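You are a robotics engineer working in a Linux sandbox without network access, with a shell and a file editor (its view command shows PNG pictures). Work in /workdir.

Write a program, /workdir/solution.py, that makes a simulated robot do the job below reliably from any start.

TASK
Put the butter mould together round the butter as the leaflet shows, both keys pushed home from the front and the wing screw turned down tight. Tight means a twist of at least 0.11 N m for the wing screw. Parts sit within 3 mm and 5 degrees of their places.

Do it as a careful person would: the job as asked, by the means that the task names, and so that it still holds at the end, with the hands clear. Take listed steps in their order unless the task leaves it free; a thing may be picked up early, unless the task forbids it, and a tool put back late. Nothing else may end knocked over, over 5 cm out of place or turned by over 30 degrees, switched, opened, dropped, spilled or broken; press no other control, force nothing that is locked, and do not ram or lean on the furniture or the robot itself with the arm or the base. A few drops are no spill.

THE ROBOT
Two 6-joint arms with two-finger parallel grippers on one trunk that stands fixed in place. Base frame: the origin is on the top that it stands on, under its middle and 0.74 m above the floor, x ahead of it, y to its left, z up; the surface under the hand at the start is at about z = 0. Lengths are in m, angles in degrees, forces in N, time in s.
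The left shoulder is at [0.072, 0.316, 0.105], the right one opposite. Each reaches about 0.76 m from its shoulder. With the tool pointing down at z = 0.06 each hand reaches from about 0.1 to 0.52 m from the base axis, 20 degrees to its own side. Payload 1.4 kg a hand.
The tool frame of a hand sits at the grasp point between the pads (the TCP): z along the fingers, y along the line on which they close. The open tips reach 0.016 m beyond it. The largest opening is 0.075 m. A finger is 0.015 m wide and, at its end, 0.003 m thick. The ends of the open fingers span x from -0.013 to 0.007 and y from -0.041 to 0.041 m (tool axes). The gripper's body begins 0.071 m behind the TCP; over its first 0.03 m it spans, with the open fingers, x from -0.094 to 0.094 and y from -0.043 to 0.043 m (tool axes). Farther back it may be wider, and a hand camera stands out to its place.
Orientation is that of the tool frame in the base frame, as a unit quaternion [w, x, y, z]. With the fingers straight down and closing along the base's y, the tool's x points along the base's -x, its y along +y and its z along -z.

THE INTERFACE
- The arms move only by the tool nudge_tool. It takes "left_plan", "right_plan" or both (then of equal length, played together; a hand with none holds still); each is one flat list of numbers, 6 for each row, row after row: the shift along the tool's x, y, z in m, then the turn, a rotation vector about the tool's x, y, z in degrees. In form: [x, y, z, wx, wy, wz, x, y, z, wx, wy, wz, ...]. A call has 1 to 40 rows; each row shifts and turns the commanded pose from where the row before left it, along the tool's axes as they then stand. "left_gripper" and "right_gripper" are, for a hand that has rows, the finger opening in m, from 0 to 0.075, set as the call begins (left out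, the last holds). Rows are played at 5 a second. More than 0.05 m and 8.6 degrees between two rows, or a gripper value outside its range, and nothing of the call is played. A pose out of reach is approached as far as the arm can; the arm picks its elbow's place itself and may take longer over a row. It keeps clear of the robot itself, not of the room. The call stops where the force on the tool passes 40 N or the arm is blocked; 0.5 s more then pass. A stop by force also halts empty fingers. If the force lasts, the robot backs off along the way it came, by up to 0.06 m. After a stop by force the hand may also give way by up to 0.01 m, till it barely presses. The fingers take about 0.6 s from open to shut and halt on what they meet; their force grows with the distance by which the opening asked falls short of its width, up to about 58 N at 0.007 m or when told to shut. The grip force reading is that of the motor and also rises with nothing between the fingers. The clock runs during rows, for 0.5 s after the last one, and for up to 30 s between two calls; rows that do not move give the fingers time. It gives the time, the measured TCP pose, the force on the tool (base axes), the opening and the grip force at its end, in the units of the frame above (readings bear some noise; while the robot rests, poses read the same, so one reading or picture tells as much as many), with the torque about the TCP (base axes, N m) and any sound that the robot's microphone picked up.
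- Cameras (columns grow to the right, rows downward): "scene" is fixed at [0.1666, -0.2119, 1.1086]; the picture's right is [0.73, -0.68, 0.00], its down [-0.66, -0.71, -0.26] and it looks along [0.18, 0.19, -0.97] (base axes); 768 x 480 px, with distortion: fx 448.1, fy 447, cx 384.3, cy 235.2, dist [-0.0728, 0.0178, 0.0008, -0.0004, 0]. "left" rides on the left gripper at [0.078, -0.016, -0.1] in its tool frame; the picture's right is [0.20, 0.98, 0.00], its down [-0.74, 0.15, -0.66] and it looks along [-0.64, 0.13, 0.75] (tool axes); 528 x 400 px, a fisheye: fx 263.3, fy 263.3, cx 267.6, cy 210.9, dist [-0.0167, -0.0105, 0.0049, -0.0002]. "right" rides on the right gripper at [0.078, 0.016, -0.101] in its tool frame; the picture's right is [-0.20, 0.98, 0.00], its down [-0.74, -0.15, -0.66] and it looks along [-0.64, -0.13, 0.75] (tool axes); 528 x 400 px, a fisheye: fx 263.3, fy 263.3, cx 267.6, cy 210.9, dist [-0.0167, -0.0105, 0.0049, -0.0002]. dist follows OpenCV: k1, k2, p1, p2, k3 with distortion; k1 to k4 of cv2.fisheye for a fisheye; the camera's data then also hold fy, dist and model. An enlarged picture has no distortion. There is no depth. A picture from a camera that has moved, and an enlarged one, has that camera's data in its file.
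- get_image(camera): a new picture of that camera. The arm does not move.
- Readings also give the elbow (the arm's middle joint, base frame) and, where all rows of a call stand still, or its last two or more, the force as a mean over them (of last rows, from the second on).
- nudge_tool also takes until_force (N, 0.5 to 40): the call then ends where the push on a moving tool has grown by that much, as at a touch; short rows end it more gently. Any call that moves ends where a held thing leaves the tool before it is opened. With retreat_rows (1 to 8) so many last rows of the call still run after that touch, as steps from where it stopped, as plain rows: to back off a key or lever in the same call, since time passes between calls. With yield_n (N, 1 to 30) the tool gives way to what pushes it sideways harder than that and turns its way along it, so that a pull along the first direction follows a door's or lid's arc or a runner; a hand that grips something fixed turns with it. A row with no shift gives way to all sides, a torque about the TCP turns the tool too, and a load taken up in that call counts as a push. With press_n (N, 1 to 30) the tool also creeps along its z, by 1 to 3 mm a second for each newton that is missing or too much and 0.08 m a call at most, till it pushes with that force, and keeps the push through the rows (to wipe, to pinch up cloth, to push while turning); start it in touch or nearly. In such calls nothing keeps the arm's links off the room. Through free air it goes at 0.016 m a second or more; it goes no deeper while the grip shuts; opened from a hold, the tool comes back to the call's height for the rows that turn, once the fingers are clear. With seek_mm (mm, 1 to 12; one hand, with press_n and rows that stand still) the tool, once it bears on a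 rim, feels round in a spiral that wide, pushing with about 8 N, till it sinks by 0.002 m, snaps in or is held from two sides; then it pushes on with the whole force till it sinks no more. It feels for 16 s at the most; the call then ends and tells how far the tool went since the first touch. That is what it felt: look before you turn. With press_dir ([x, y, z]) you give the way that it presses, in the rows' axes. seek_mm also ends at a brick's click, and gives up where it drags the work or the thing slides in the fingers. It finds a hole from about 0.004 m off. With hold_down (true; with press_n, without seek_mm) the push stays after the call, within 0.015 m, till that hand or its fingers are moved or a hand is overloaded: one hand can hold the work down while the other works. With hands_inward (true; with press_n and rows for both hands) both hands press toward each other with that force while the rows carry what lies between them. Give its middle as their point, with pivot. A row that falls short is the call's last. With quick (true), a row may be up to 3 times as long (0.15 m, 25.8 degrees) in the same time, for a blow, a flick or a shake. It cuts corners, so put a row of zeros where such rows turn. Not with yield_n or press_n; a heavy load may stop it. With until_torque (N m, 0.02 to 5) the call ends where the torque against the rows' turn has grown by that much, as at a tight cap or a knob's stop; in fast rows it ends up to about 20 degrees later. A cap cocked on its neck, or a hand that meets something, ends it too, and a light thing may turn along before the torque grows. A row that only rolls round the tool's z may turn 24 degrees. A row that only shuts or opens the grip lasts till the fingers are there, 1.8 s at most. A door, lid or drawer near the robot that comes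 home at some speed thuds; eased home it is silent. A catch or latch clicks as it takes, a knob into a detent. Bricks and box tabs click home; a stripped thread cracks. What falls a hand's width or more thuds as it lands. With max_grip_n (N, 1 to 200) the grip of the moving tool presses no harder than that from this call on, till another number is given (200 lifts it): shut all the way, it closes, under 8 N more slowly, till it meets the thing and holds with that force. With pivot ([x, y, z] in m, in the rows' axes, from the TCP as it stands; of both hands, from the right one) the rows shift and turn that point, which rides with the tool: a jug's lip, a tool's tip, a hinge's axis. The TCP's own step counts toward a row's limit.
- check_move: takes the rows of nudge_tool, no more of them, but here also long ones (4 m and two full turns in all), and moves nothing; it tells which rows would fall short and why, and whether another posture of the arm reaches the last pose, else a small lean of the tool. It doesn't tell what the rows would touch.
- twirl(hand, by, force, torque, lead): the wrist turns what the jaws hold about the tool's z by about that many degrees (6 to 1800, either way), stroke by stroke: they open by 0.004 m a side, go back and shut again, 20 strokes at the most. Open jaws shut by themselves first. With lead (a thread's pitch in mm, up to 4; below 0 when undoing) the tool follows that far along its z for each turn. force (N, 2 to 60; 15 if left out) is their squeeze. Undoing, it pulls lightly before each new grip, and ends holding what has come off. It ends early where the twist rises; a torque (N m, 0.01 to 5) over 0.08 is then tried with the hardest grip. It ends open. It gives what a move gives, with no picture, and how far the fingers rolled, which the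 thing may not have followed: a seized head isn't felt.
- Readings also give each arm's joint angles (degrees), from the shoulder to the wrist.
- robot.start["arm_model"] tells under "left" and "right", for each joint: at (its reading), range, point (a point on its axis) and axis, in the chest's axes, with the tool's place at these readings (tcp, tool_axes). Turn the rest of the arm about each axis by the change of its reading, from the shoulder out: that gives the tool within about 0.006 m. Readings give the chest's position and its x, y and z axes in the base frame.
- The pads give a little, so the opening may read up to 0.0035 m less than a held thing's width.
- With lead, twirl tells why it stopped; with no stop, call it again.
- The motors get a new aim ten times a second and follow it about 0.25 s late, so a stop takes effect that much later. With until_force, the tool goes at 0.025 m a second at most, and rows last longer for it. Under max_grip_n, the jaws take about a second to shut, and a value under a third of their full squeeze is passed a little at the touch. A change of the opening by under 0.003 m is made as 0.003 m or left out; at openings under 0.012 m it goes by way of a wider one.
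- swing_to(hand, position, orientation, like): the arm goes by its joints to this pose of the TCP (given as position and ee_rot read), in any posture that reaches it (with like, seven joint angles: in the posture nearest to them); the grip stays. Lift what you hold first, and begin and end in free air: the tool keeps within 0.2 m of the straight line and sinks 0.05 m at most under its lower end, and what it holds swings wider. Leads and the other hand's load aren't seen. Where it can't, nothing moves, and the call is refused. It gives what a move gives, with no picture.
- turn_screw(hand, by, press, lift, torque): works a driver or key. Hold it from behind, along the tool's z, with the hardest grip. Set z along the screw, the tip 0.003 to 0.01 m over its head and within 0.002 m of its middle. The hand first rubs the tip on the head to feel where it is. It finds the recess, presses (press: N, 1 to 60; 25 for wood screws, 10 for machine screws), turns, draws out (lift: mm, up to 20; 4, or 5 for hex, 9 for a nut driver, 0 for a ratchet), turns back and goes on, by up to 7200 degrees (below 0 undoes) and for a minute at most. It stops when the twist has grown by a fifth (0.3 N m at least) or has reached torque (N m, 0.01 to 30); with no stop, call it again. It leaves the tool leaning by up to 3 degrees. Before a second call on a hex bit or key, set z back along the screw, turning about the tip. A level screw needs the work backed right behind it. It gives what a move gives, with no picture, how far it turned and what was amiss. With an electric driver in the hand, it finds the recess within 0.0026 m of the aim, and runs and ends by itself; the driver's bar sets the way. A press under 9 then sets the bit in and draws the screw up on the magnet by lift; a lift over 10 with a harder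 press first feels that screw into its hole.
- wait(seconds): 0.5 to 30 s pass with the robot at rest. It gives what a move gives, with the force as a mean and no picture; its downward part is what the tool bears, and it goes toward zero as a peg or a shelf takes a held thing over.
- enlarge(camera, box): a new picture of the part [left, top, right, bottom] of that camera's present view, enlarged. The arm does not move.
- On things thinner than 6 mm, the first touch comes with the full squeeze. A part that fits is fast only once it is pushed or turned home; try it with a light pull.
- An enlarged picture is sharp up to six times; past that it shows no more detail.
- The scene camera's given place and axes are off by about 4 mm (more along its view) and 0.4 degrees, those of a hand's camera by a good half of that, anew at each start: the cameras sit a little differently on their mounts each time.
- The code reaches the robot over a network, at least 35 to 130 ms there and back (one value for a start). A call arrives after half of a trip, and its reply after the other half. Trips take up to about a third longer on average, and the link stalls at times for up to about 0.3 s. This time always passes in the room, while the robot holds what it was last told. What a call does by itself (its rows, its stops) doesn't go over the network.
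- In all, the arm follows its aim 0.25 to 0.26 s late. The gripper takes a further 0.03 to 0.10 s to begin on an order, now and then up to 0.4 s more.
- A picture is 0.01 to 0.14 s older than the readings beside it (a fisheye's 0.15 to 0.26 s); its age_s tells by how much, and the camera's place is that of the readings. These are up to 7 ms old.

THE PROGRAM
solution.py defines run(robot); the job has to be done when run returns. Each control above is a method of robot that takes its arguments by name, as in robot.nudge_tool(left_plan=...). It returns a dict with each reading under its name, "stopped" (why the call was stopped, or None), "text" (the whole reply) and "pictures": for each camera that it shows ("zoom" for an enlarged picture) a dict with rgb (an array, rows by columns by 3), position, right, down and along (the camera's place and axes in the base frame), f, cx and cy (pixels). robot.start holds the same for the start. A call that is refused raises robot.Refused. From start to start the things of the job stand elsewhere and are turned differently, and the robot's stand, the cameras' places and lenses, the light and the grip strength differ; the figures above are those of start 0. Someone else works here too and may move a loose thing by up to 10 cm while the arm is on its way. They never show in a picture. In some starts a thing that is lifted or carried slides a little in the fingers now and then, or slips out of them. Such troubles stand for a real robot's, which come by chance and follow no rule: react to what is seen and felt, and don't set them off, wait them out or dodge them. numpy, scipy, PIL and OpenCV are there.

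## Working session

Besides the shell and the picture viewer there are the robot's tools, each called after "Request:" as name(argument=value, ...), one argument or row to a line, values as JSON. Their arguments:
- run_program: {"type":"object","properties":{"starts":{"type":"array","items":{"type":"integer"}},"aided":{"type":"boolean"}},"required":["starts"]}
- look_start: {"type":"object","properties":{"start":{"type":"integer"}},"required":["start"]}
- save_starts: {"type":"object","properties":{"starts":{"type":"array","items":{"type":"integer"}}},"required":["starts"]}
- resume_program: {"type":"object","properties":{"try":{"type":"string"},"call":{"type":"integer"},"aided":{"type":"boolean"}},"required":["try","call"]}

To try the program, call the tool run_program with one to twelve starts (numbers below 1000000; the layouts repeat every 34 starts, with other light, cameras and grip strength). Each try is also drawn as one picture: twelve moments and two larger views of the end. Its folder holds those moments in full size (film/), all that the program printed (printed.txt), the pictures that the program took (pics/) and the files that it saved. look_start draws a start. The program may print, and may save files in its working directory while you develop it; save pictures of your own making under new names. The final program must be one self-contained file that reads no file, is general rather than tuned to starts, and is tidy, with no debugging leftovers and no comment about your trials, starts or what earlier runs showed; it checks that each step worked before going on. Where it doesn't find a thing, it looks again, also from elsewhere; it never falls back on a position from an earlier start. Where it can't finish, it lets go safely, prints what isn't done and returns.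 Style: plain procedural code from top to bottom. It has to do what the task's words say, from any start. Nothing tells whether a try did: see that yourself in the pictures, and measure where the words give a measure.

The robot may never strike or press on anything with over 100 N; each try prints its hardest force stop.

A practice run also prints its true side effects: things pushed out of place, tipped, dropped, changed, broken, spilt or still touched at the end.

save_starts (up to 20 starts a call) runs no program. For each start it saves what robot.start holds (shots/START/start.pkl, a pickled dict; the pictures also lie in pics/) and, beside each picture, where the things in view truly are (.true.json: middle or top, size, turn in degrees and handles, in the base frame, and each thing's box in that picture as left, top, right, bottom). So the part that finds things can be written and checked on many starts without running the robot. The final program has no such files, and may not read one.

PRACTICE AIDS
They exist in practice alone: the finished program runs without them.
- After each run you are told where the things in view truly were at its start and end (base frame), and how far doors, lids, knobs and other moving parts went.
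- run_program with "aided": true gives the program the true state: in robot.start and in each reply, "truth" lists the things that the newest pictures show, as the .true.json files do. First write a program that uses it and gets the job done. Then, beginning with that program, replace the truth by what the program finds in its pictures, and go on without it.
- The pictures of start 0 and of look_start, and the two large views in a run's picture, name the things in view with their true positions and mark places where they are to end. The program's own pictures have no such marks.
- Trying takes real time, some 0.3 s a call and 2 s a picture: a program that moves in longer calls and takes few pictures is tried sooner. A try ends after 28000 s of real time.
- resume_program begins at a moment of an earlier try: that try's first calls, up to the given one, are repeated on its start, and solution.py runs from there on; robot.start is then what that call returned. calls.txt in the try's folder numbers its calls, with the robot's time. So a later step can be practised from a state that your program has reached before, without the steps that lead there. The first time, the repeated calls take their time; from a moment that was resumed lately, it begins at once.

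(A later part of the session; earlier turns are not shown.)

```bash
cd /workdir; wc -l s/*.py; cat s/a_geo.py s/b_shapes.py
```

```text
   135 s/a_geo.py
   167 s/b_shapes.py
   243 s/c_vision.py
   133 s/d_find.py
    81 s/d_tumbled.py
   167 s/e_clear.py
   226 s/f_arm.py
   155 s/g_survey.py
   157 s/h_look.py
   328 s/i_plan.py
   457 s/j_moves.py
   188 s/k_recover.py
    42 s/y_run.py
   121 s/z_log.py
  2600 total
from itertools import product

import cv2
import numpy as np
from scipy.optimize import least_squares
from scipy.sparse import coo_matrix
from scipy.sparse.csgraph import dijkstra
from scipy.spatial.transform import Rotation

DEG = np.pi / 180
MM = 0.001


# ---------------------------------------------------------------- poses (4 x 4 matrices, or stacks of them)

def shift(x=0.0, y=0.0, z=0.0):
    T = np.zeros(np.broadcast(x, y, z).shape + (4, 4)) + np.eye(4)
    T[..., 0, 3], T[..., 1, 3], T[..., 2, 3] = x, y, z
    return T


def turn(axis, angle):
    i, j = {'x': (1, 2), 'y': (2, 0), 'z': (0, 1)}[axis]
    c, s = np.cos(angle), np.sin(angle)
    T = np.zeros(np.shape(angle) + (4, 4)) + np.eye(4)
    T[..., i, i], T[..., i, j], T[..., j, i], T[..., j, j] = c, -s, s, c
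    return T


def flat(x, y, yaw):
    return shift(x, y) @ turn('z', yaw)


def skew(v):
    return np.array([[0, -v[2], v[1]], [v[2], 0, -v[0]], [-v[1], v[0], 0]])


def screw_motion(twist):
    """The pose that a twist (three shifts, three turns) leads to."""
    angle, W = max(norm(twist[3:]), 1e-6), skew(twist[3:])
    a, b, c = np.sin(angle) / angle, (1 - np.cos(angle)) / angle**2, (angle - np.sin(angle)) / angle**3
    T = shift(*(np.eye(3) + b * W + c * W @ W) @ twist[:3])
    T[:3, :3] += a * W + b * W @ W
    return T


def step_of(T):
    """The shift and the rotation vector of a pose."""
    return np.r_[T[:3, 3], Rotation.from_matrix(T[:3, :3]).as_rotvec()]


def inv(T):
    return np.linalg.inv(T)


def apply(T, points):
    return points @ np.swapaxes(T[..., :3, :3], -1, -2) + (T[..., None, :3, 3] if T.ndim > 2 else T[:3, 3])


def norm(v):
    return np.linalg.norm(v, axis=-1)


def unit(v):
    return np.asarray(v, float) / (norm(v)[..., None] + 1e-12)


def yaw_of(T):
    return np.arctan2(T[..., 1, 0], T[..., 0, 0])


def level(pose):
    return flat(pose[0, 3], pose[1, 3], yaw_of(pose))


def wrap(angle):
    return (angle + np.pi) % (2 * np.pi) - np.pi


def grid(*axes):
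    return [a.ravel() for a in np.meshgrid(*axes, indexing='ij')]


# ---------------------------------------------------------------- the arms' kinematics

SIDE = {'left': 1.0, 'right': -1.0}
OTHER = {'left': 'right', 'right': 'left'}
ROOT = {hand: np.array([0.06, 0.3 * side, 0.105]) for hand, side in SIDE.items()}
LOW = np.array([-140, -86, -68, -88, -88, -118]) * DEG
HIGH = np.array([140, 116, 85, 88, 88, 118]) * DEG
FLANGE = shift(0.1663, 0, -0.044) @ turn('y', np.pi / 2)


def links(hand, q):
    """The frames of the six joints and, last, of the tool."""
    q = np.moveaxis(q, -1, 0)
    frames = [shift(*ROOT[hand]) @ turn('z', q[0])]
    for step, axis, angle in (((0.02, 0, 0), 'y', q[1]), ((0, 0, 0.264), 'y', q[2]), ((0.245, 0, 0.06), 'y', q[3]),
                              ((0.074, 0, 0), 'z', -q[4]), ((0, 0, 0), 'x', q[5])):
        frames.append(frames[-1] @ shift(*step) @ turn(axis, angle))
    return frames + [frames[-1] @ FLANGE]


def forward(hand, q):
    return links(hand, q)[-1]


def joints_for(hand, T):
    """The joint angles for a pose of the tool, not minding their ranges; nan where it is too far."""
    x, y, z = T[..., :3, 0], T[..., :3, 1], T[..., :3, 2]
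    wrist = T[..., :3, 3] - 0.1663 * z - 0.044 * x - ROOT[hand]
    q1 = np.arctan2(wrist[..., 1], wrist[..., 0])
    c, s = np.cos(q1), np.sin(q1)
    pitch = np.arctan2(-z[..., 2], z[..., 0] * c + z[..., 1] * s)
    q5 = np.arcsin(np.clip(z[..., 0] * s - z[..., 1] * c, -1, 1))
    up = np.stack([c * np.sin(pitch), s * np.sin(pitch), np.cos(pitch)], -1)
    q6 = np.arctan2((y * up).sum(-1), -(x * up).sum(-1))
    out, high = norm(wrist[..., :2]) - 0.02 - 0.074 * np.cos(pitch), wrist[..., 2] + 0.074 * np.sin(pitch)
    a, b, d = 0.264, np.hypot(0.245, 0.06), np.hypot(out, high)
    d = np.where((d > 0.1) & (d < a + b - 0.0001), d, np.nan)
    q2 = np.arctan2(out, high) - np.arccos((a * a + d * d - b * b) / (2 * a * d))
    q3 = np.arccos((d * d - a * a - b * b) / (2 * a * b)) - np.arctan2(0.245, 0.06)
    return np.stack([q1, q2, q3, pitch - q2 - q3, q5, q6], -1)


def leeway(q):
    """How far the joints are from the nearest end of their ranges."""
    return np.nan_to_num(np.minimum(q - LOW, HIGH - q).min(-1), nan=-1.0)


def joint_twists(hand, q):
    """The twist of each joint in the base frame, as columns."""
    frames = links(hand, q)[:6]
    axes = np.array([sign * F[:3, k] for F, k, sign in zip(frames, (2, 1, 1, 1, 2, 0), (1, 1, 1, 1, -1, 1))])
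    return np.c_[np.cross([F[:3, 3] for F in frames], axes), axes].T


# ---------------------------------------------------------------- the things' shapes, made of prisms (sizes in mm)

PRISM_AXES = {'z': np.eye(3), 'y': np.array([[1, 0, 0], [0, 0, -1], [0, 1, 0.0]]), 'x': np.array([[0, 0, 1], [1, 0, 0], [0, 1, 0.0]])}


def rect(width, height, radius=0.0, at=(0, 0)):
    points = []
    for quarter, (i, j) in enumerate(((1, 1), (-1, 1), (-1, -1), (1, -1))):
        for a in (quarter + (np.linspace(0, 1, 5) if radius else np.zeros(1))) * np.pi / 2:
            points.append((i * (width / 2 - radius) + radius * np.cos(a), j * (height / 2 - radius) + radius * np.sin(a)))
    return np.add(points, at)


def disc(radius, at=(0, 0), corners=24):
    a = np.arange(corners) * 2 * np.pi / corners
    return radius * np.c_[np.cos(a), np.sin(a)] + at


def mirrored(half):
    return np.vstack([half, np.array(half)[::-1] * (-1, 1)])


def prism(outline, low, high, axis='z', holes=(), bevel=0.0):
    loops = [np.array(outline) * MM] + [np.array(hole)[::-1] * MM for hole in holes]
    a, R = np.vstack(loops), PRISM_AXES[axis]
    corners = np.vstack([np.c_[loops[0], np.full(len(loops[0]), z * MM)] for z in (low, high)]) @ R.T
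    return dict(R=R, loops=loops, a=a, b=np.vstack([np.roll(loop, -1, 0) for loop in loops]), bevel=bevel * MM,
                low=np.append(a.min(0), low * MM), high=np.append(a.max(0), high * MM), corners=corners)


def placed(prisms, T):
    """The prisms, taken to this pose."""
    found = []
    for pr in prisms:
        R = T[:3, :3] @ pr['R']
        at = T[:3, 3] @ R
        found.append(dict(pr, R=R, loops=[loop + at[:2] for loop in pr['loops']], a=pr['a'] + at[:2], b=pr['b'] + at[:2],
                          low=pr['low'] + at, high=pr['high'] + at, corners=apply(T, pr['corners'])))
    return found


def in_outline(pr, xy):
    a, b, y = pr['a'], pr['b'], xy[:, 1:2]
    crossing = a[:, 0] + (y - a[:, 1]) * (b[:, 0] - a[:, 0]) / (b[:, 1] - a[:, 1] + 1e-15)
    return (((a[:, 1] > y) != (b[:, 1] > y)) & (xy[:, :1] < crossing)).sum(1) % 2 == 1


def inside(prisms, points):
    hit = np.zeros(len(points), bool)
    for pr in prisms:
        local = points @ pr['R']
        i = np.flatnonzero(np.all((local > pr['low']) & (local < pr['high']), 1) & ~hit)
        hit[i] = in_outline(pr, local[i, :2])
    return hit


def hidden(prisms, points, eye):
    """Whether the prisms block the sight from each point to the eye."""
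    hit = np.zeros(len(points), bool)
    for pr in prisms:
        local, ray = points @ pr['R'], (eye - points) @ pr['R'] + 1e-12
        t0, t1 = (pr['low'] - local) / ray, (pr['high'] - local) / ray
        near, far = np.maximum(np.minimum(t0, t1).max(1), 0), np.minimum(np.maximum(t0, t1).min(1), 1)
        i = np.flatnonzero((near < far) & ~hit)
        if len(i):
            p, v = local[i, :2] + ray[i, :2] * near[i, None], ray[i, :2] * (far - near)[i, None]
            e, w = pr['b'] - pr['a'], pr['a'] - p[:, None]
            det = v[:, :1] * e[:, 1] - v[:, 1:] * e[:, 0] + 1e-18
            s, u = (w[..., 0] * e[:, 1] - w[..., 1] * e[:, 0]) / det, (w[..., 0] * v[:, 1:] - w[..., 1] * v[:, :1]) / det
            hit[i] = ((s > 0) & (s < 1) & (u >= 0) & (u <= 1)).any(1) | in_outline(pr, p + v / 2)
    return hit


def edge_samples(prisms, spacing):
    """Points along the body's edges, with their direction and the normals of the two faces that meet there."""
    rows, up = [], np.array([0, 0, 1.0])
    for pr in prisms:
        low, high = up * pr['low'][2], up * pr['high'][2]
        for k, loop in enumerate(pr['loops']):
            corners = np.c_[loop, np.zeros(len(loop))]
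            normals = unit(np.cross(np.roll(corners, -1, 0) - corners, up))
            bevel = 0 if k else pr['bevel']
            for a, b, n, before in zip(corners, np.roll(corners, -1, 0), normals, np.roll(normals, 1, 0)):
                for p, q, n1, n2, r in ((a + low, b + low, n, -up, bevel), (a + high, b + high, n, up, bevel),
                                        (a + low, a + high, before, n, bevel * (np.cross(before, n)[2] > 0))):
                    count = max(1, int(norm(q - p) / spacing))
                    along = p + (q - p) * (np.arange(count)[:, None] + 0.5) / count
                    rest = np.r_[pr['R'] @ unit(q - p), pr['R'] @ n1, pr['R'] @ n2, r, n1 @ n2 > 0.86]
                    rows.append(np.c_[along @ pr['R'].T, np.tile(rest, (count, 1))])
    E = np.vstack(rows)
    round_edge = [E[:, 6:9] * np.cos(a) + np.cross(E[:, 3:6], E[:, 6:9]) * np.sin(a) for a in (np.arange(16) + 0.5) * np.pi / 8]
    solid = np.array([inside(prisms, E[:, :3] + 0.3 * MM * r) for r in round_edge])
    filled, outward = solid.sum(0), unit(-sum(r * s[:, None] for r, s in zip(round_edge, solid)))
    keep = (filled < 15) & ((filled != 8) | (E[:, 13] > 0))
    E, filled = E[keep], filled[keep]
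    return dict(points=E[:, :3], along=E[:, 3:6], n1=E[:, 6:9], n2=E[:, 9:12], bevel=E[:, 12] * (filled <= 8), smooth=E[:, 13] > 0, outward=outward[keep])


def wire(corners):
    """Edge samples along a line, such as a printed one or an outline that is always seen from the same side."""
    corners = np.array(corners) * MM
    points = np.vstack([np.linspace(a, b, int(norm(b - a) / (0.5 * MM)), endpoint=False) for a, b in zip(corners, corners[1:])])
    normals = np.tile((0, 0, 1.0), (len(points), 1))
    return dict(points=points, along=unit(np.diff(points, axis=0, append=corners[-1:])), n1=normals, n2=normals, outward=normals,
                bevel=np.zeros(len(points)), smooth=np.zeros(len(points), bool))


def shape(colour, prisms, spacing=1.5 * MM, printed=()):
    """A body, with the outlines of what is printed on its top; these count only in close pictures."""
    corners = np.vstack([pr['corners'] for pr in prisms])
    low, high = corners.min(0), corners.max(0)
    body = np.random.default_rng(0).uniform(low + MM, high - MM, (1500, 3))
    lines = [edge_samples(prisms, spacing)] + [wire([(x, y, high[2] / MM) for x, y in np.vstack([loop, loop[0]])]) for loop in printed]
    edges = {key: np.concatenate([line[key] for line in lines]) for key in lines[0]}
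    return dict(edges, printed=np.arange(len(edges['points'])) >= len(lines[0]['points']), colour=colour, prisms=prisms, corners=corners,
                low=low, high=high, body=body[inside(prisms, body)][:48])


def base_prisms():
    grooves = [rect(151.3, 11.16, at=(0, y)) for y in (-32.03, 32.03)]
    prisms = [prism(rect(250, 140, 8.3), 0, 23.3, bevel=3.3), prism(rect(250, 140, 8.3), 23.3, 31.9, holes=grooves)]
    for side in (-1, 1):
        tenon = mirrored([(10, 115.9), (10, 153.1), (7.8, 156.5)]) + (100 * side, 0)
        prisms += [prism(rect(23.9, 31.7, at=(100 * side, 0)), 31.9, 115.9, bevel=0.7),
                   prism(tenon, -6.95, 6.95, 'y', [rect(8.4, 11.5, at=(100 * side, 137.65))], 0.7),
                   prism(disc(3.9, (30 * side, 0), 16), 31.9, 37.5), prism(disc(2.4, (30 * side, 0), 16), 37.5, 39.4)]
    return prisms


BOARDS = {kind: [prism(mirrored(half), -5, 5, 'y', bevel=0.55)] for kind, half in (
    ('side', [(75, 0), (75, 64), (62.6, 64), (60.8, 60.8), (60.8, 35.5), (49.3, 35.5), (49.3, 60.8), (47.5, 64)]),
    ('end', [(24.6, 0), (26.4, 3.2), (26.4, 28.75), (37.7, 28.75), (37.7, 3.2), (39.5, 0), (52, 0), (52, 56)]))}
RACK_SLOTS = (('end', -81.4, 107.2), ('end', -41.4, 107.2), ('side', -1.3, 153.4), ('side', 38.7, 153.4))
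RACK = [prism(rect(180, 207, 6.1), 0, 5, bevel=1.5),
        prism(rect(180, 207, 6.1), 5, 18.9, holes=[rect(length, 12.65, at=(0, y)) for _, y, length in RACK_SLOTS], bevel=0.2)]
SHAPES = {
    'base': shape('wood', base_prisms()),
    'bar': shape('wood', [prism(rect(248, 54, 6.5), 0, 16, holes=[rect(21.25, 15.17, at=(x, 0)) for x in (-100, 100)] + [disc(8.6)], bevel=0.5)]),
    'side': shape('wood', BOARDS['side']),
    'end': shape('wood', BOARDS['end']),
    'key': shape('walnut', [prism(rect(14, 20, at=(0, -16.5)), 0, 18, bevel=2.4), prism(mirrored([(3.45, -6.5), (3.45, 18.5), (1.85, 26.5)]), 0, 9, bevel=0.5)], MM),
    'press': shape('wood', [prism(rect(98, 52), 0, 10.1, bevel=1), prism(disc(12.9), 10.1, 34, bevel=1)]),
    'pattern': shape('walnut', [prism(rect(98, 52), 0, 12, bevel=1)], printed=[rect(90.4, 45.1), rect(87.6, 42.4)] + [disc(3.95, at, 16) for at in disc(11.5, corners=8)]),
    'butter': shape('butter', [prism(rect(95.6, 50.8), 0, 32.2, bevel=3.2)]),
    'screw': shape('walnut', [prism(rect(50, 24, 7.2, (0, 42)), -7, 7, 'y', bevel=1.6), prism(disc(13), 21.7, 30), prism(disc(7.6), 0, 21.7)], MM),
    'slab': shape('white', [prism(rect(130, 80), 0, 5, bevel=1)]),
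    'rack': shape('wood', RACK),
    'full rack': shape('wood', RACK + [placed(BOARDS[kind], shift(0, y * MM, 5 * MM))[0] for kind, y, _ in RACK_SLOTS]),
    'leaflet': shape('white', [prism([(-96.5, 0), (-85, 0), (53, 263), (50, 265)], -210, 210, 'x')], 5 * MM),
}


FINGER = dict(wire([(6.3, 17.2, -35.2), (6.2, 7.2, -11.2), (6.2, 2.3, 16.1), (5.2, 0, 15.8), (-5.2, 0, 15.8), (-17, 0, 2.7), (-30.2, 0, -16.2)]),
              colour='robot', printed=np.False_)


def gripper_prisms(gap):
    """The fingers and the gripper's body in the tool frame, a little large: they hide things from the hand's camera."""
    half = gap / MM / 2 - 0.5
    prisms = [prism(rect(104, 24, at=(-43, -78)), -46, 46, 'y')]
    for side in (-1, 1):
        wedge = np.array([(half, 17), (half, -70), (half + 25, -70), (half + 25, -48), (half + 9, -11), (half + 4, 17)]) * (side, 1)
        prisms += [prism(wedge[::side], -5, 7.5, 'x'),
                   prism([(7, 17), (-6, 17), (-18, 3), (-52, -35), (-96, -51), (-96, -70), (7, -70)], *sorted((side * half, side * (half + 4))), 'y')]
    return prisms
```

```bash
cd /workdir; cat s/e_clear.py s/f_arm.py
```

```text
# ---------------------------------------------------------------- keeping clear of things

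def row_of(a, b, count, radius):
    return np.c_[np.linspace(a, b, count), np.full(count, radius)] * MM


def gripper_balls(hand, gap):
    """The gripper as balls (x, y, z, radius) in the tool frame."""
    x, y = grid(np.linspace(-85, -2, 6), np.linspace(-34, 34, 5))
    balls = [np.c_[x, y, np.full(30, -78), np.full(30, 11)] * MM, row_of((-44, 0, -110), (-44, 0, -190), 4, 31),
             row_of((0, 0, -113), (70, -15 * SIDE[hand], -113), 5, 10), row_of((86, -18 * SIDE[hand], -108), (92, -18 * SIDE[hand], -114), 2, 17)]
    fin = np.array([(5, 16), (-5, 16), (-17, 3), (-26, -10), (-37, -24), (-50, -37), (-70, -47), (-94, -53), (-94, -68), (-40, -60), (11, -62), (9, -45),
                    (7, -30), (7, -15), (7, 0), (6, 8), (-11, 9), (-21, -4), (-31, -17), (-60, -42), (-82, -50), (-10, -15), (-15, -35)])
    thick = np.interp(fin[:, 1], (-50, -11, 16), (23, 7.2, 2.5))
    for y in (gap / MM / 2 + 0 * thick, gap / MM / 2 + thick):
        balls += [np.c_[fin[:, 0], side * y, fin[:, 1], np.where(fin[:, 1] > 10, -3, 0)] * MM for side in (-1, 1)]
    return np.vstack(balls)


ARM_BALLS = {1: row_of((0, 0, 130), (0, 0, 264), 3, 45), 2: row_of((0, 0, 60), (245, 0, 60), 6, 42),
             3: np.vstack([row_of((0, 0, 0), (74, 0, 0), 3, 42), row_of((74, 0, 45), (74, 0, 60), 2, 32)])}


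def walls_of(pr):
    """Six planes (normal, offset) that enclose a prism."""
    loop = pr['loops'][0]
    if len(loop) != 4:
        loop = rect(*(pr['high'] - pr['low'])[:2], at=(pr['high'] + pr['low'])[:2] / 2)
    normals = unit((np.roll(loop, -1, 0) - loop)[:, ::-1] * (1, -1))
    planes = np.vstack([np.c_[normals, np.zeros(4), -(normals * loop).sum(1)], (0, 0, 1, -pr['high'][2]), (0, 0, -1, pr['low'][2])])
    return np.c_[planes[:, :3] @ pr['R'].T, planes[:, 3]]


WALLS = {kind: np.array([walls_of(pr) for pr in body['prisms']]) for kind, body in SHAPES.items()}
WALLS['butter'] = np.array([walls_of(prism(rect(95, 50), 0, 35.5))])
FIXTURES = np.array([walls_of(prism(rect(200, 110, at=(-50, 0)), 0, 900))] +
                    [walls_of(prism(rect(*size, at=root[:2] / MM), 0, height)) for root in ROOT.values() for size, height in (((110, 110), 150), ((100, 224), 60))])


def obstacles(scene):
    return np.concatenate([FIXTURES] + [WALLS[thing['kind']] @ inv(thing['pose']) for thing in scene])


def distance(walls, points):
    """How far each point is from the nearest obstacle, up to 8 cm."""
    flat_points = np.float32(points.reshape(-1, 3))
    low, high = flat_points.min(0, initial=9), flat_points.max(0, initial=-9)
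    near = (walls[..., :3] @ (low + high) / 2 - np.abs(walls[..., :3]) @ (high - low) / 2 + walls[..., 3]).max(1) < 0.08
    found = np.full(len(flat_points), 0.08, np.float32)
    for planes in np.float32(walls[near]):
        beyond = planes[:, :3] @ flat_points.T + planes[:, 3:]
        found = np.minimum(found, np.minimum(beyond.max(0), 0) + np.sqrt((np.maximum(beyond, 0)**2).sum(0)))
    return found.reshape(points.shape[:-1])


def load_balls(kind, held):
    points = SHAPES[kind]['points']
    points = points[::len(points) // 70 + 1]
    return np.c_[apply(held, points), np.zeros(len(points))]


def arm_walls(hand, q):
    """An arm as an obstacle for the other one."""
    frames = links(hand, q)
    boxes = ((1, rect(90, 90), 0, 310), (2, rect(400, 90, at=(160, 0)), -30, 105), (6, rect(205, 130, at=(5, 0)), -200, 16))
    return np.array([walls_of(prism(*box)) @ inv(frames[k]) for k, *box in boxes])


def arm_balls(frames, balls):
    """The middles and radii of these balls of the tool and of those of the arm."""
    points = np.concatenate([apply(frames[6], balls[:, :3])] + [apply(frames[k], b[:, :3]) for k, b in ARM_BALLS.items()], -2)
    return points, np.concatenate([balls[:, 3]] + [b[:, 3] for b in ARM_BALLS.values()])


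def gap_between(points, radii, others, their_radii):
    return (norm(points[..., None, :] - others) - radii[:, None] - their_radii).min((-1, -2))


def clearance(hand, q, balls, walls, floor=0.0):
    """For each posture, how far the arm and these balls of its tool keep from the obstacles and from this height."""
    frames = links(hand, q)
    points, radii = arm_balls(frames, balls)
    spare = np.minimum(distance(walls, points), points[..., 2] - floor) - radii
    upper_arm = apply(inv(frames[1]), points[..., :len(balls), :])
    upper_arm[..., 2] -= np.clip(upper_arm[..., 2], 0, 0.264)
    return np.minimum(spare.min(-1), (norm(upper_arm) - balls[:, 3]).min(-1) - 0.052)


# ---------------------------------------------------------------- grips, and where the parts belong

def grips_at(points, tilts, yaws=(0, 180), leans=(0,)):
    """Poses of the tool in a part's frame: from above, turned, tilted about the closing line (plus: camera up), leaning sideways."""
    i, tilt, yaw, lean = grid(np.arange(len(points)), *(np.array(angles) * DEG for angles in (tilts, yaws, leans)))
    at = np.array(points)[i] * MM
    return turn('z', yaw) @ shift(at[:, 0], 0, at[:, 1]) @ turn('x', lean) @ turn('y', -tilt) @ turn('x', np.pi)


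def part_type(width, opening, force, *ranked):
    """Grips come with a cost; those that cost 1 or more lean or lie off the middle, and only serve to bring a part within better reach."""
    grips, costs = np.concatenate([grips for _, grips in ranked]), np.concatenate([np.full(len(grips), cost) for cost, grips in ranked])
    awkward = costs + 0.8 * np.arccos(np.clip(-grips[:, 2, 2], -1, 1))
    return dict(width=width * MM, opening=opening * MM, force=force, grips=grips, final=costs < 1, awkward=awkward)


TILTS, FEW_TILTS = (0, 8, -8, 16, -16, 25, -25, 35, -35), (0, -18, -35)
PARTS = {
    'pattern': part_type(52, 75, 200, (0, grips_at([(0, 18)], TILTS)), (0.35, grips_at([(35, 20)], (15, 17))), (1, grips_at([(0, 20)], FEW_TILTS, leans=(5, -5)))),
    'butter': part_type(50, 72, 5, (0, grips_at([(0, 23)], TILTS)), (0.15, grips_at([(0, 28)], TILTS)), (0.3, grips_at([(9, 32), (13, 31)], (0, -3))),
                        (1, grips_at([(0, 28)], FEW_TILTS, leans=(7, -7)))),
    'side': part_type(10, 28, 200, (0, grips_at([(68, 56)], TILTS)), (0.9, grips_at([(0, 68), (12, 68)], TILTS))),
    'end': part_type(10, 28, 200, (0, grips_at([(0, 51)], TILTS)), (0.1, grips_at([(10, 51)], TILTS)), (0.5, grips_at([(0, 58), (10, 58)], TILTS))),
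    'press': part_type(25.8, 46, 200, (0, grips_at([(0, 29)], TILTS, range(0, 360, 45))), (0.3, grips_at([(0, 33)], TILTS, range(0, 360, 45)))),
    'bar': part_type(54, 75, 200, (0, grips_at([(0, 18)], TILTS)), (1, grips_at([(0, 22)], FEW_TILTS, leans=(7, -7))),
                     (1, grips_at([(45, 18), (-45, 18)], FEW_TILTS)), (1.3, grips_at([(80, 18), (-80, 18)], FEW_TILTS))),
    'key': part_type(14, 36, 200, (0, shift(y=-0.025) @ grips_at([(0, 19.5)], (-27, -33, -38), (-90,))), (0, shift(y=-0.018) @ grips_at([(0, 19)], (0, 15, -15, -30), (90, -90))),
                     (1, shift(y=-0.018) @ grips_at([(0, 22)], FEW_TILTS, (90, -90), (12, -12)))),
    'screw': part_type(50, 72, 200, (0, grips_at([(0, 36)], TILTS, (90, -90))),
                       (0, shift(z=0.042) @ grips_at([(0, 0)], (72, -72, 82, -82, 93, -93, 105, -105), (90, -90)) @ shift(z=-0.01))),
}


def grips_round(width, across, xs, ys, zs):
    """Grips from all sides, shallow and deep, round each of these points of a part; they close along one of its axes."""
    x, y, z, roll, flip, depth = grid(xs, ys, zs, np.arange(0, 360, 15) * DEG, (0, np.pi), (3.5, 10))
    axis = dict(x=turn('z', np.pi / 2), y=np.eye(4), z=turn('x', np.pi / 2))[across]
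    grips = shift(x * MM, y * MM, z * MM) @ axis @ turn('y', roll) @ turn('z', flip) @ shift(z=(depth - 16) * MM)
    return dict(width=width * MM, opening=min(width + 20, 75) * MM, force=200, grips=grips, awkward=0.5 * (depth < 5))


SPARE_GRIPS = {  # for a part that has fallen; the other hand then takes it over
    'pattern': (grips_round(52, 'y', (-36, 36), [0], [6]), grips_round(12, 'z', (-38, 38), (-16, 16), [6])),
    'butter': (),
    'side': (grips_round(64, 'z', (-35, 0, 35), [0], [32]), grips_round(10, 'y', (-67, -35, 35, 67), [0], (9, 30, 55))),
    'end': (grips_round(56, 'z', (-45, -17, 17, 45), [0], [28]), grips_round(10, 'y', (-45, 0, 45), [0], (9, 46))),
    'press': (grips_round(52, 'y', (-35, 35), [0], [5]), grips_round(10, 'z', (-38, 38), (-16, 16), [5])),
    'bar': (grips_round(54, 'y', (-60, 60), [0], [8]), grips_round(16, 'z', (-60, 60), (-17, 17), [8])),
    'key': (grips_round(6.9, 'x', [0], (9, 14), [4.5]), grips_round(9, 'z', [0], (9, 14), [4.5])),
    'screw': (grips_round(15.2, 'x', [0], [0], [9]), grips_round(15.2, 'y', [0], [0], [9])),
}


def step(name, kind, place, hover, near, let_go, within, beside=0, bear=0):
    """A part's place on the base, with two stations on the way there and the least and most height at which it is let go (mm).

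    Within tells for these two heights how far off the part may be seen if it has not caught on the way. A part that hides its
    place is aimed from beside it; one that slides in level bears down on its way."""
    turns = {'key': [0], 'screw': range(0, 360, 30)}.get(kind, [0, 180])
    return dict(name=name, kind=kind, places=flat(place[0] * MM, place[1] * MM, (place[3] + np.array(turns)) * DEG) @ shift(z=place[2] * MM),
                hover=np.array(hover) * MM, near=np.array(near) * MM, let_go=np.array(let_go) * MM, within=np.array(within) * MM,
                beside=beside * MM, bear=bear * MM)


STEPS = (
    step('pattern block', 'pattern', (0, 0, 31.9, 0), (0, 0, 30), (0, 0, 10.5), (-1, 0), (3.2, 3.2)),
    step('butter', 'butter', (0, 0, 43.9, 0), (0, 0, 25), (0, 0, 4), (-1.5, -1.5), (3, 3)),
    step('back side', 'side', (0, 32.03, 23.3, 0), (0, 10, 66), (0, 0, 12), (1, 4.5), (4.8, 6.5)),
    step('front side', 'side', (0, -32.03, 23.3, 0), (0, -10, 66), (0, 0, 12), (1, 4.5), (4.8, 6.5)),
    step('first end board', 'end', (55.05, 0, 31.9, 90), (0, 0, 72), (0, 0, 59), (3, 16), (8, 21)),
    step('second end board', 'end', (-55.05, 0, 31.9, 90), (0, 0, 72), (0, 0, 59), (3, 16), (8, 21)),
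    step('pressing block', 'press', (0, 0, 75.9, 0), (0, 0, 32), (0, 0, 16), (0, 3), (4, 7)),
    step('bridge bar', 'bar', (0, 0, 115.9, 0), (0, 0, 62), (0, 0, 47), (-1, 2), (5, 7), beside=45),
    step('first key', 'key', (100, -0.45, 131.9, 0), (0, -56, 18), (0, -45, 3), (-7, -7), (2.5, 2.5), bear=4),
    step('second key', 'key', (-100, -0.45, 131.9, 0), (0, -56, 18), (0, -45, 3), (-7, -7), (2.5, 2.5), bear=4),
    step('wing screw', 'screw', (0, 0, 122.5, 0), (0, 0, 28), (0, 0, 13.5), (-2, -2), (5.5, 5.5)),
)


# ---------------------------------------------------------------- moving an arm

ROBOT = {}
ARMS = {hand: dict(offset=np.zeros(6), usual=np.zeros(6), sag=np.zeros(6), pull=np.zeros(6), load=None, barred=[], tried=[]) for hand in SIDE}
THINGS = []
FRICTION = np.array([0.25, 0.7, 0.6, 0.6, 0.45, 0.45]) * DEG
PARKED = np.array([25, -30, 10, 80, 0, 0]) * DEG
UP = np.array([0, 0, 1.0])


class Trouble(Exception):
    """A step did not go as meant; the caller looks again and tries anew."""


def own_side(hand, q):
    return q * (SIDE[hand], 1, 1, 1, SIDE[hand], SIDE[hand])


PARKED_WALLS = {hand: arm_walls(hand, own_side(hand, PARKED)) - (0, 0, 0, 0.01) for hand in SIDE}


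def tool_as_read(reply, hand):
    w, x, y, z = reply[hand + '_ee_rot']
    T = shift(*reply[hand + '_position'])
    T[:3, :3] = Rotation.from_quat([x, y, z, w]).as_matrix()
    return T


def camera_as_read(picture):
    T = shift(*picture['position'])
    T[:3, :3] = Rotation.from_matrix(np.c_[picture['right'], picture['down'], picture['along']]).as_matrix()
    return T


def take_readings(reply):
    for hand, arm in ARMS.items():
        arm.update(q=joints_for(hand, tool_as_read(reply, hand)) + arm['offset'], gap=reply[hand + '_finger_gap'])
    return reply


def begin(robot):
    ROBOT['robot'] = robot
    take_readings(robot.start)
    for hand, arm in ARMS.items():
        T = tool_as_read(robot.start, hand)
        mount = inv(T) @ camera_as_read(robot.start['pictures'][hand])
        arm.update(command=T, aim=arm['q'], given_mount=mount, mount=mount)


def tool(hand):
    return forward(hand, ARMS[hand]['q'])


def room(hand, q):
    """How far a posture is from a stretched arm, from postures that the robot refused, and from the ends of the joints' ranges as read."""
    spare = np.fmin(leeway(q - ARMS[hand]['offset']), (q[..., 2] + 60 * DEG) / 3)
    for barred in ARMS[hand]['barred']:
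        spare = np.fmin(spare, np.abs(q - barred).max(-1) - 8 * DEG)
    return spare


def set_offset(hand, offset):
    """Sets by how much the joints truly differ from their readings."""
    arm = ARMS[hand]
    arm.update(q=arm['q'] + offset - arm['offset'], aim=arm['aim'] + offset - arm['offset'], offset=offset)


def command(hand, T):
    """Sets the commanded pose outright, since rows only change it and no reading tells it."""
    x, y, z, w = Rotation.from_matrix(T[:3, :3]).as_quat()
    try:
        take_readings(ROBOT['robot'].swing_to(hand=hand, position=T[:3, 3].tolist(), orientation=[float(w), float(x), float(y), float(z)]))
    except ROBOT['robot'].Refused:
        pass
    ARMS[hand]['command'] = T


def regain(hand):
    """After a stop, aims the arm at where it is."""
    arm = ARMS[hand]
    read = np.clip(arm['q'] - arm['offset'], LOW + 0.3 * DEG, HIGH - 0.3 * DEG)
    command(hand, forward(hand, read))
    arm.update(aim=read + arm['offset'], sag=np.zeros(6), pull=np.zeros(6))


def play(hand, path, opening=None, **options):
    """Sends the arm through these postures, a row each, leading every joint by its friction."""
    arm, rows = ARMS[hand], []
    for q in path:
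        arm['pull'] = np.clip(arm['pull'] + (q - arm['aim']) / (0.1 * DEG), -1, 1)
        T = forward(hand, np.clip(q - arm['offset'] + arm['sag'] + arm['pull'] * FRICTION, LOW + 0.3 * DEG, HIGH - 0.3 * DEG))
        step = step_of(inv(arm['command']) @ T)
        for left in range(int(max(norm(step[:3]) / 0.049, norm(step[3:]) / (8.5 * DEG))) + 1, 0, -1):
            step = step_of(inv(arm['command']) @ T) / left
            arm['command'] = arm['command'] @ shift(*step[:3]) @ screw_motion(np.r_[0, 0, 0, step[3:]])
            rows.append(np.r_[step[:3], step[3:] / DEG])
        arm['aim'] = q
    if opening is not None:
        options[hand + '_gripper'] = float(opening)
    for first in range(0, len(rows), 40):
        reply = take_readings(ROBOT['robot'].nudge_tool(**{hand + '_plan': np.ravel(rows[first:first + 40]).tolist()}, **options))
        fault = reply['stopped'] or next((key for key in reply if 'out of reach' in key), None)
        if fault:
            arm['barred'] += [q for q in (arm['q'], arm['aim']) if not reply['stopped'] and np.abs(q - arm['q']).max() < 25 * DEG]
            regain(hand)
            raise Trouble(f'the {hand} arm stopped: {fault}')
    return reply


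def paced(hand, postures, speed=0.2):
    """Rows along the joint path through these postures, at about this speed of the tool (m/s)."""
    dense = np.vstack([np.linspace(a, b, 20, endpoint=False) for a, b in zip(postures, postures[1:])] + [postures[-1]])
    T = forward(hand, dense)
    steps = inv(T[:-1]) @ T[1:]
    length = np.r_[0, np.cumsum(np.maximum(norm(steps[:, :3, 3]), 0.33 * Rotation.from_matrix(steps[:, :3, :3]).magnitude()) + 1e-9)]
    at = np.linspace(0, length[-1], int(length[-1] / (0.2 * speed)) + 2)[1:]
    return list(np.array([np.interp(at, length, joint) for joint in dense.T]).T)


def leaning(hand, T, angles):
    """Each pose, with the tool's tip leaning away from the shoulder by each of these angles."""
    at = T[..., None, :3, 3]
    about = shift(*np.moveaxis(at, -1, 0)) @ turn('z', np.arctan2(at[..., 1] - ROOT[hand][1], at[..., 0] - ROOT[hand][0]))
    return about @ turn('y', -angles) @ inv(about) @ T[..., None, :, :]


def upright_enough(hand, T):
    """The postures for these poses, with the tool leaning outward, else inward, where the wrist cannot bend or the arm cannot reach."""
    q = joints_for(hand, leaning(hand, T, np.r_[np.arange(0, 50, 0.5), np.arange(0, -30, -0.5)] * DEG))
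    fine = (q[..., 3] - ARMS[hand]['offset'][3] < HIGH[3] - 1.2 * DEG) & (q[..., 2] > -62 * DEG)
    if not fine.any(-1).all():
        raise Trouble(f'a pose is beyond the {hand} arm')
    return np.take_along_axis(q, fine.argmax(-1)[..., None, None], -2)[..., 0, :]


def slide(hand, goal, speed=0.04):
    """Takes the tool to a pose on the straight way."""
    T = forward(hand, ARMS[hand]['aim'])
    way = step_of(inv(T) @ goal)
    poses = np.array([T @ shift(*way[:3] * share) @ screw_motion(np.r_[0, 0, 0, way[3:] * share]) for share in np.linspace(0, 1, 7)])
    play(hand, paced(hand, upright_enough(hand, poses), speed))


def move_by(hand, shifts, speed=0.06):
    slide(hand, shift(*shifts) @ forward(hand, ARMS[hand]['aim']), speed)


def easing(hand, q, away):
    """The last rows into a posture: every joint comes the same way each time, so it stops alike each time."""
    T = forward(hand, q)
    twists = joint_twists(hand, q)
    sideways = np.sign((twists[:3] - skew(T[:3, 3]) @ twists[3:]).T @ away + 1e-3)
    rates = np.nan_to_num(joints_for(hand, shift(*unit(away) * 0.004) @ T) - q) / DEG
    back = np.where(np.abs(rates) > 0.15, np.sign(rates), sideways) * (0.6, 1, 1, 1, 0.7, 0.7)
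    return [q + back * share * DEG for share in (1, 1, 0.65, 0.35, 0.15, 0.05, 0)]


def arrive(hand, q, away, way=(), opening=None):
    """Goes along the way and eases into the posture."""
    last = easing(hand, q, np.array(away, float))
    play(hand, paced(hand, [ARMS[hand]['aim'], *way, last[0]]) + last[1:], opening)


def trim(hand, most=2 * DEG):
    """What the joints now fall short of their aim is made up from the next move on."""
    arm = ARMS[hand]
    arm['sag'] = np.clip(arm['sag'] + 0.6 * (arm['aim'] - arm['q']), -most, most)


def set_fingers(hand, opening, force=200):
    play(hand, [ARMS[hand]['aim']], opening, max_grip_n=force)


def balls_of(hand, gap=None):
    arm = ARMS[hand]
    balls = gripper_balls(hand, arm['gap'] if gap is None else gap)
    return np.vstack([balls, load_balls(arm['load']['kind'], arm['held'])]) if arm['load'] else balls


def standing(*but):
    """The things that are in no hand, without these."""
    skipped = [id(thing) for thing in but] + [id(arm['load']) for arm in ARMS.values()]
    return [thing for thing in THINGS if id(thing) not in skipped]


def surroundings(hand):
    return np.concatenate([obstacles(standing()), PARKED_WALLS[OTHER[hand]]])


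def route(hand, goal, gap=None):
    """Postures between the present one and the goal that keep the arm and its load clear."""
    start, balls, rng = ARMS[hand]['aim'], balls_of(hand, gap), np.random.default_rng(1)
    walls = np.concatenate([obstacles(standing()), arm_walls(OTHER[hand], ARMS[OTHER[hand]]['q'])])
    ends = np.array([start, goal])
    at_ends, places = clearance(hand, ends, balls, walls), forward(hand, ends)[:, :3, 3]
    lifts = np.array([0, -0.6, -1, 0.3, 0, 0]) * rng.uniform(0, 40 * DEG, (240, 2, 1))
    scatter = rng.normal(size=(240, 2, 6)) * np.linspace(0, 25 * DEG, 240)[:, None, None] * (0.6, 0.8, 0.8, 1, 1, 1)
    vias = np.clip(ends + lifts + scatter, LOW + 6 * DEG, HIGH - 4 * DEG)
    ways = [ends] + sorted((np.vstack([start, via, goal]) for via in vias), key=lambda way: np.abs(np.diff(way, axis=0)).max(1).sum())
    for margin in (0.03, 0.012):
        for way in ways:
            q = np.array(paced(hand, way, 0.07))
            frames = links(hand, q)
            need = np.minimum(margin, (at_ends - 2 * MM + 6 * margin * norm(frames[6][:, None, :3, 3] - places)).min(1))
            if norm(frames[4][:, :2, 3] - ROOT[hand][:2]).min() > 0.07 and all(np.all(clearance(hand, q[k::3], balls, walls) > need[k::3]) for k in range(min(3, len(q)))):
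                return list(way[1:-1])
    raise Trouble(f'no clear way for the {hand} arm')


def travel(hand, q, away=None, opening=None):
    """Takes the arm to a posture by a clear way; with away, it eases in from that side."""
    set_offset(hand, ARMS[hand]['usual'])
    command(hand, ARMS[hand]['command'])
    way = route(hand, q, None if opening is None else max(opening, ARMS[hand]['gap']))
    ARMS[hand]['sag'] = np.zeros(6)
    if away is None:
        play(hand, paced(hand, [ARMS[hand]['aim'], *way, q]), opening)
    else:
        arrive(hand, q, away, way, opening)


def park(hand):
    if np.abs(ARMS[hand]['aim'] - own_side(hand, PARKED)).max() > 10 * DEG:
        travel(hand, own_side(hand, PARKED))
```

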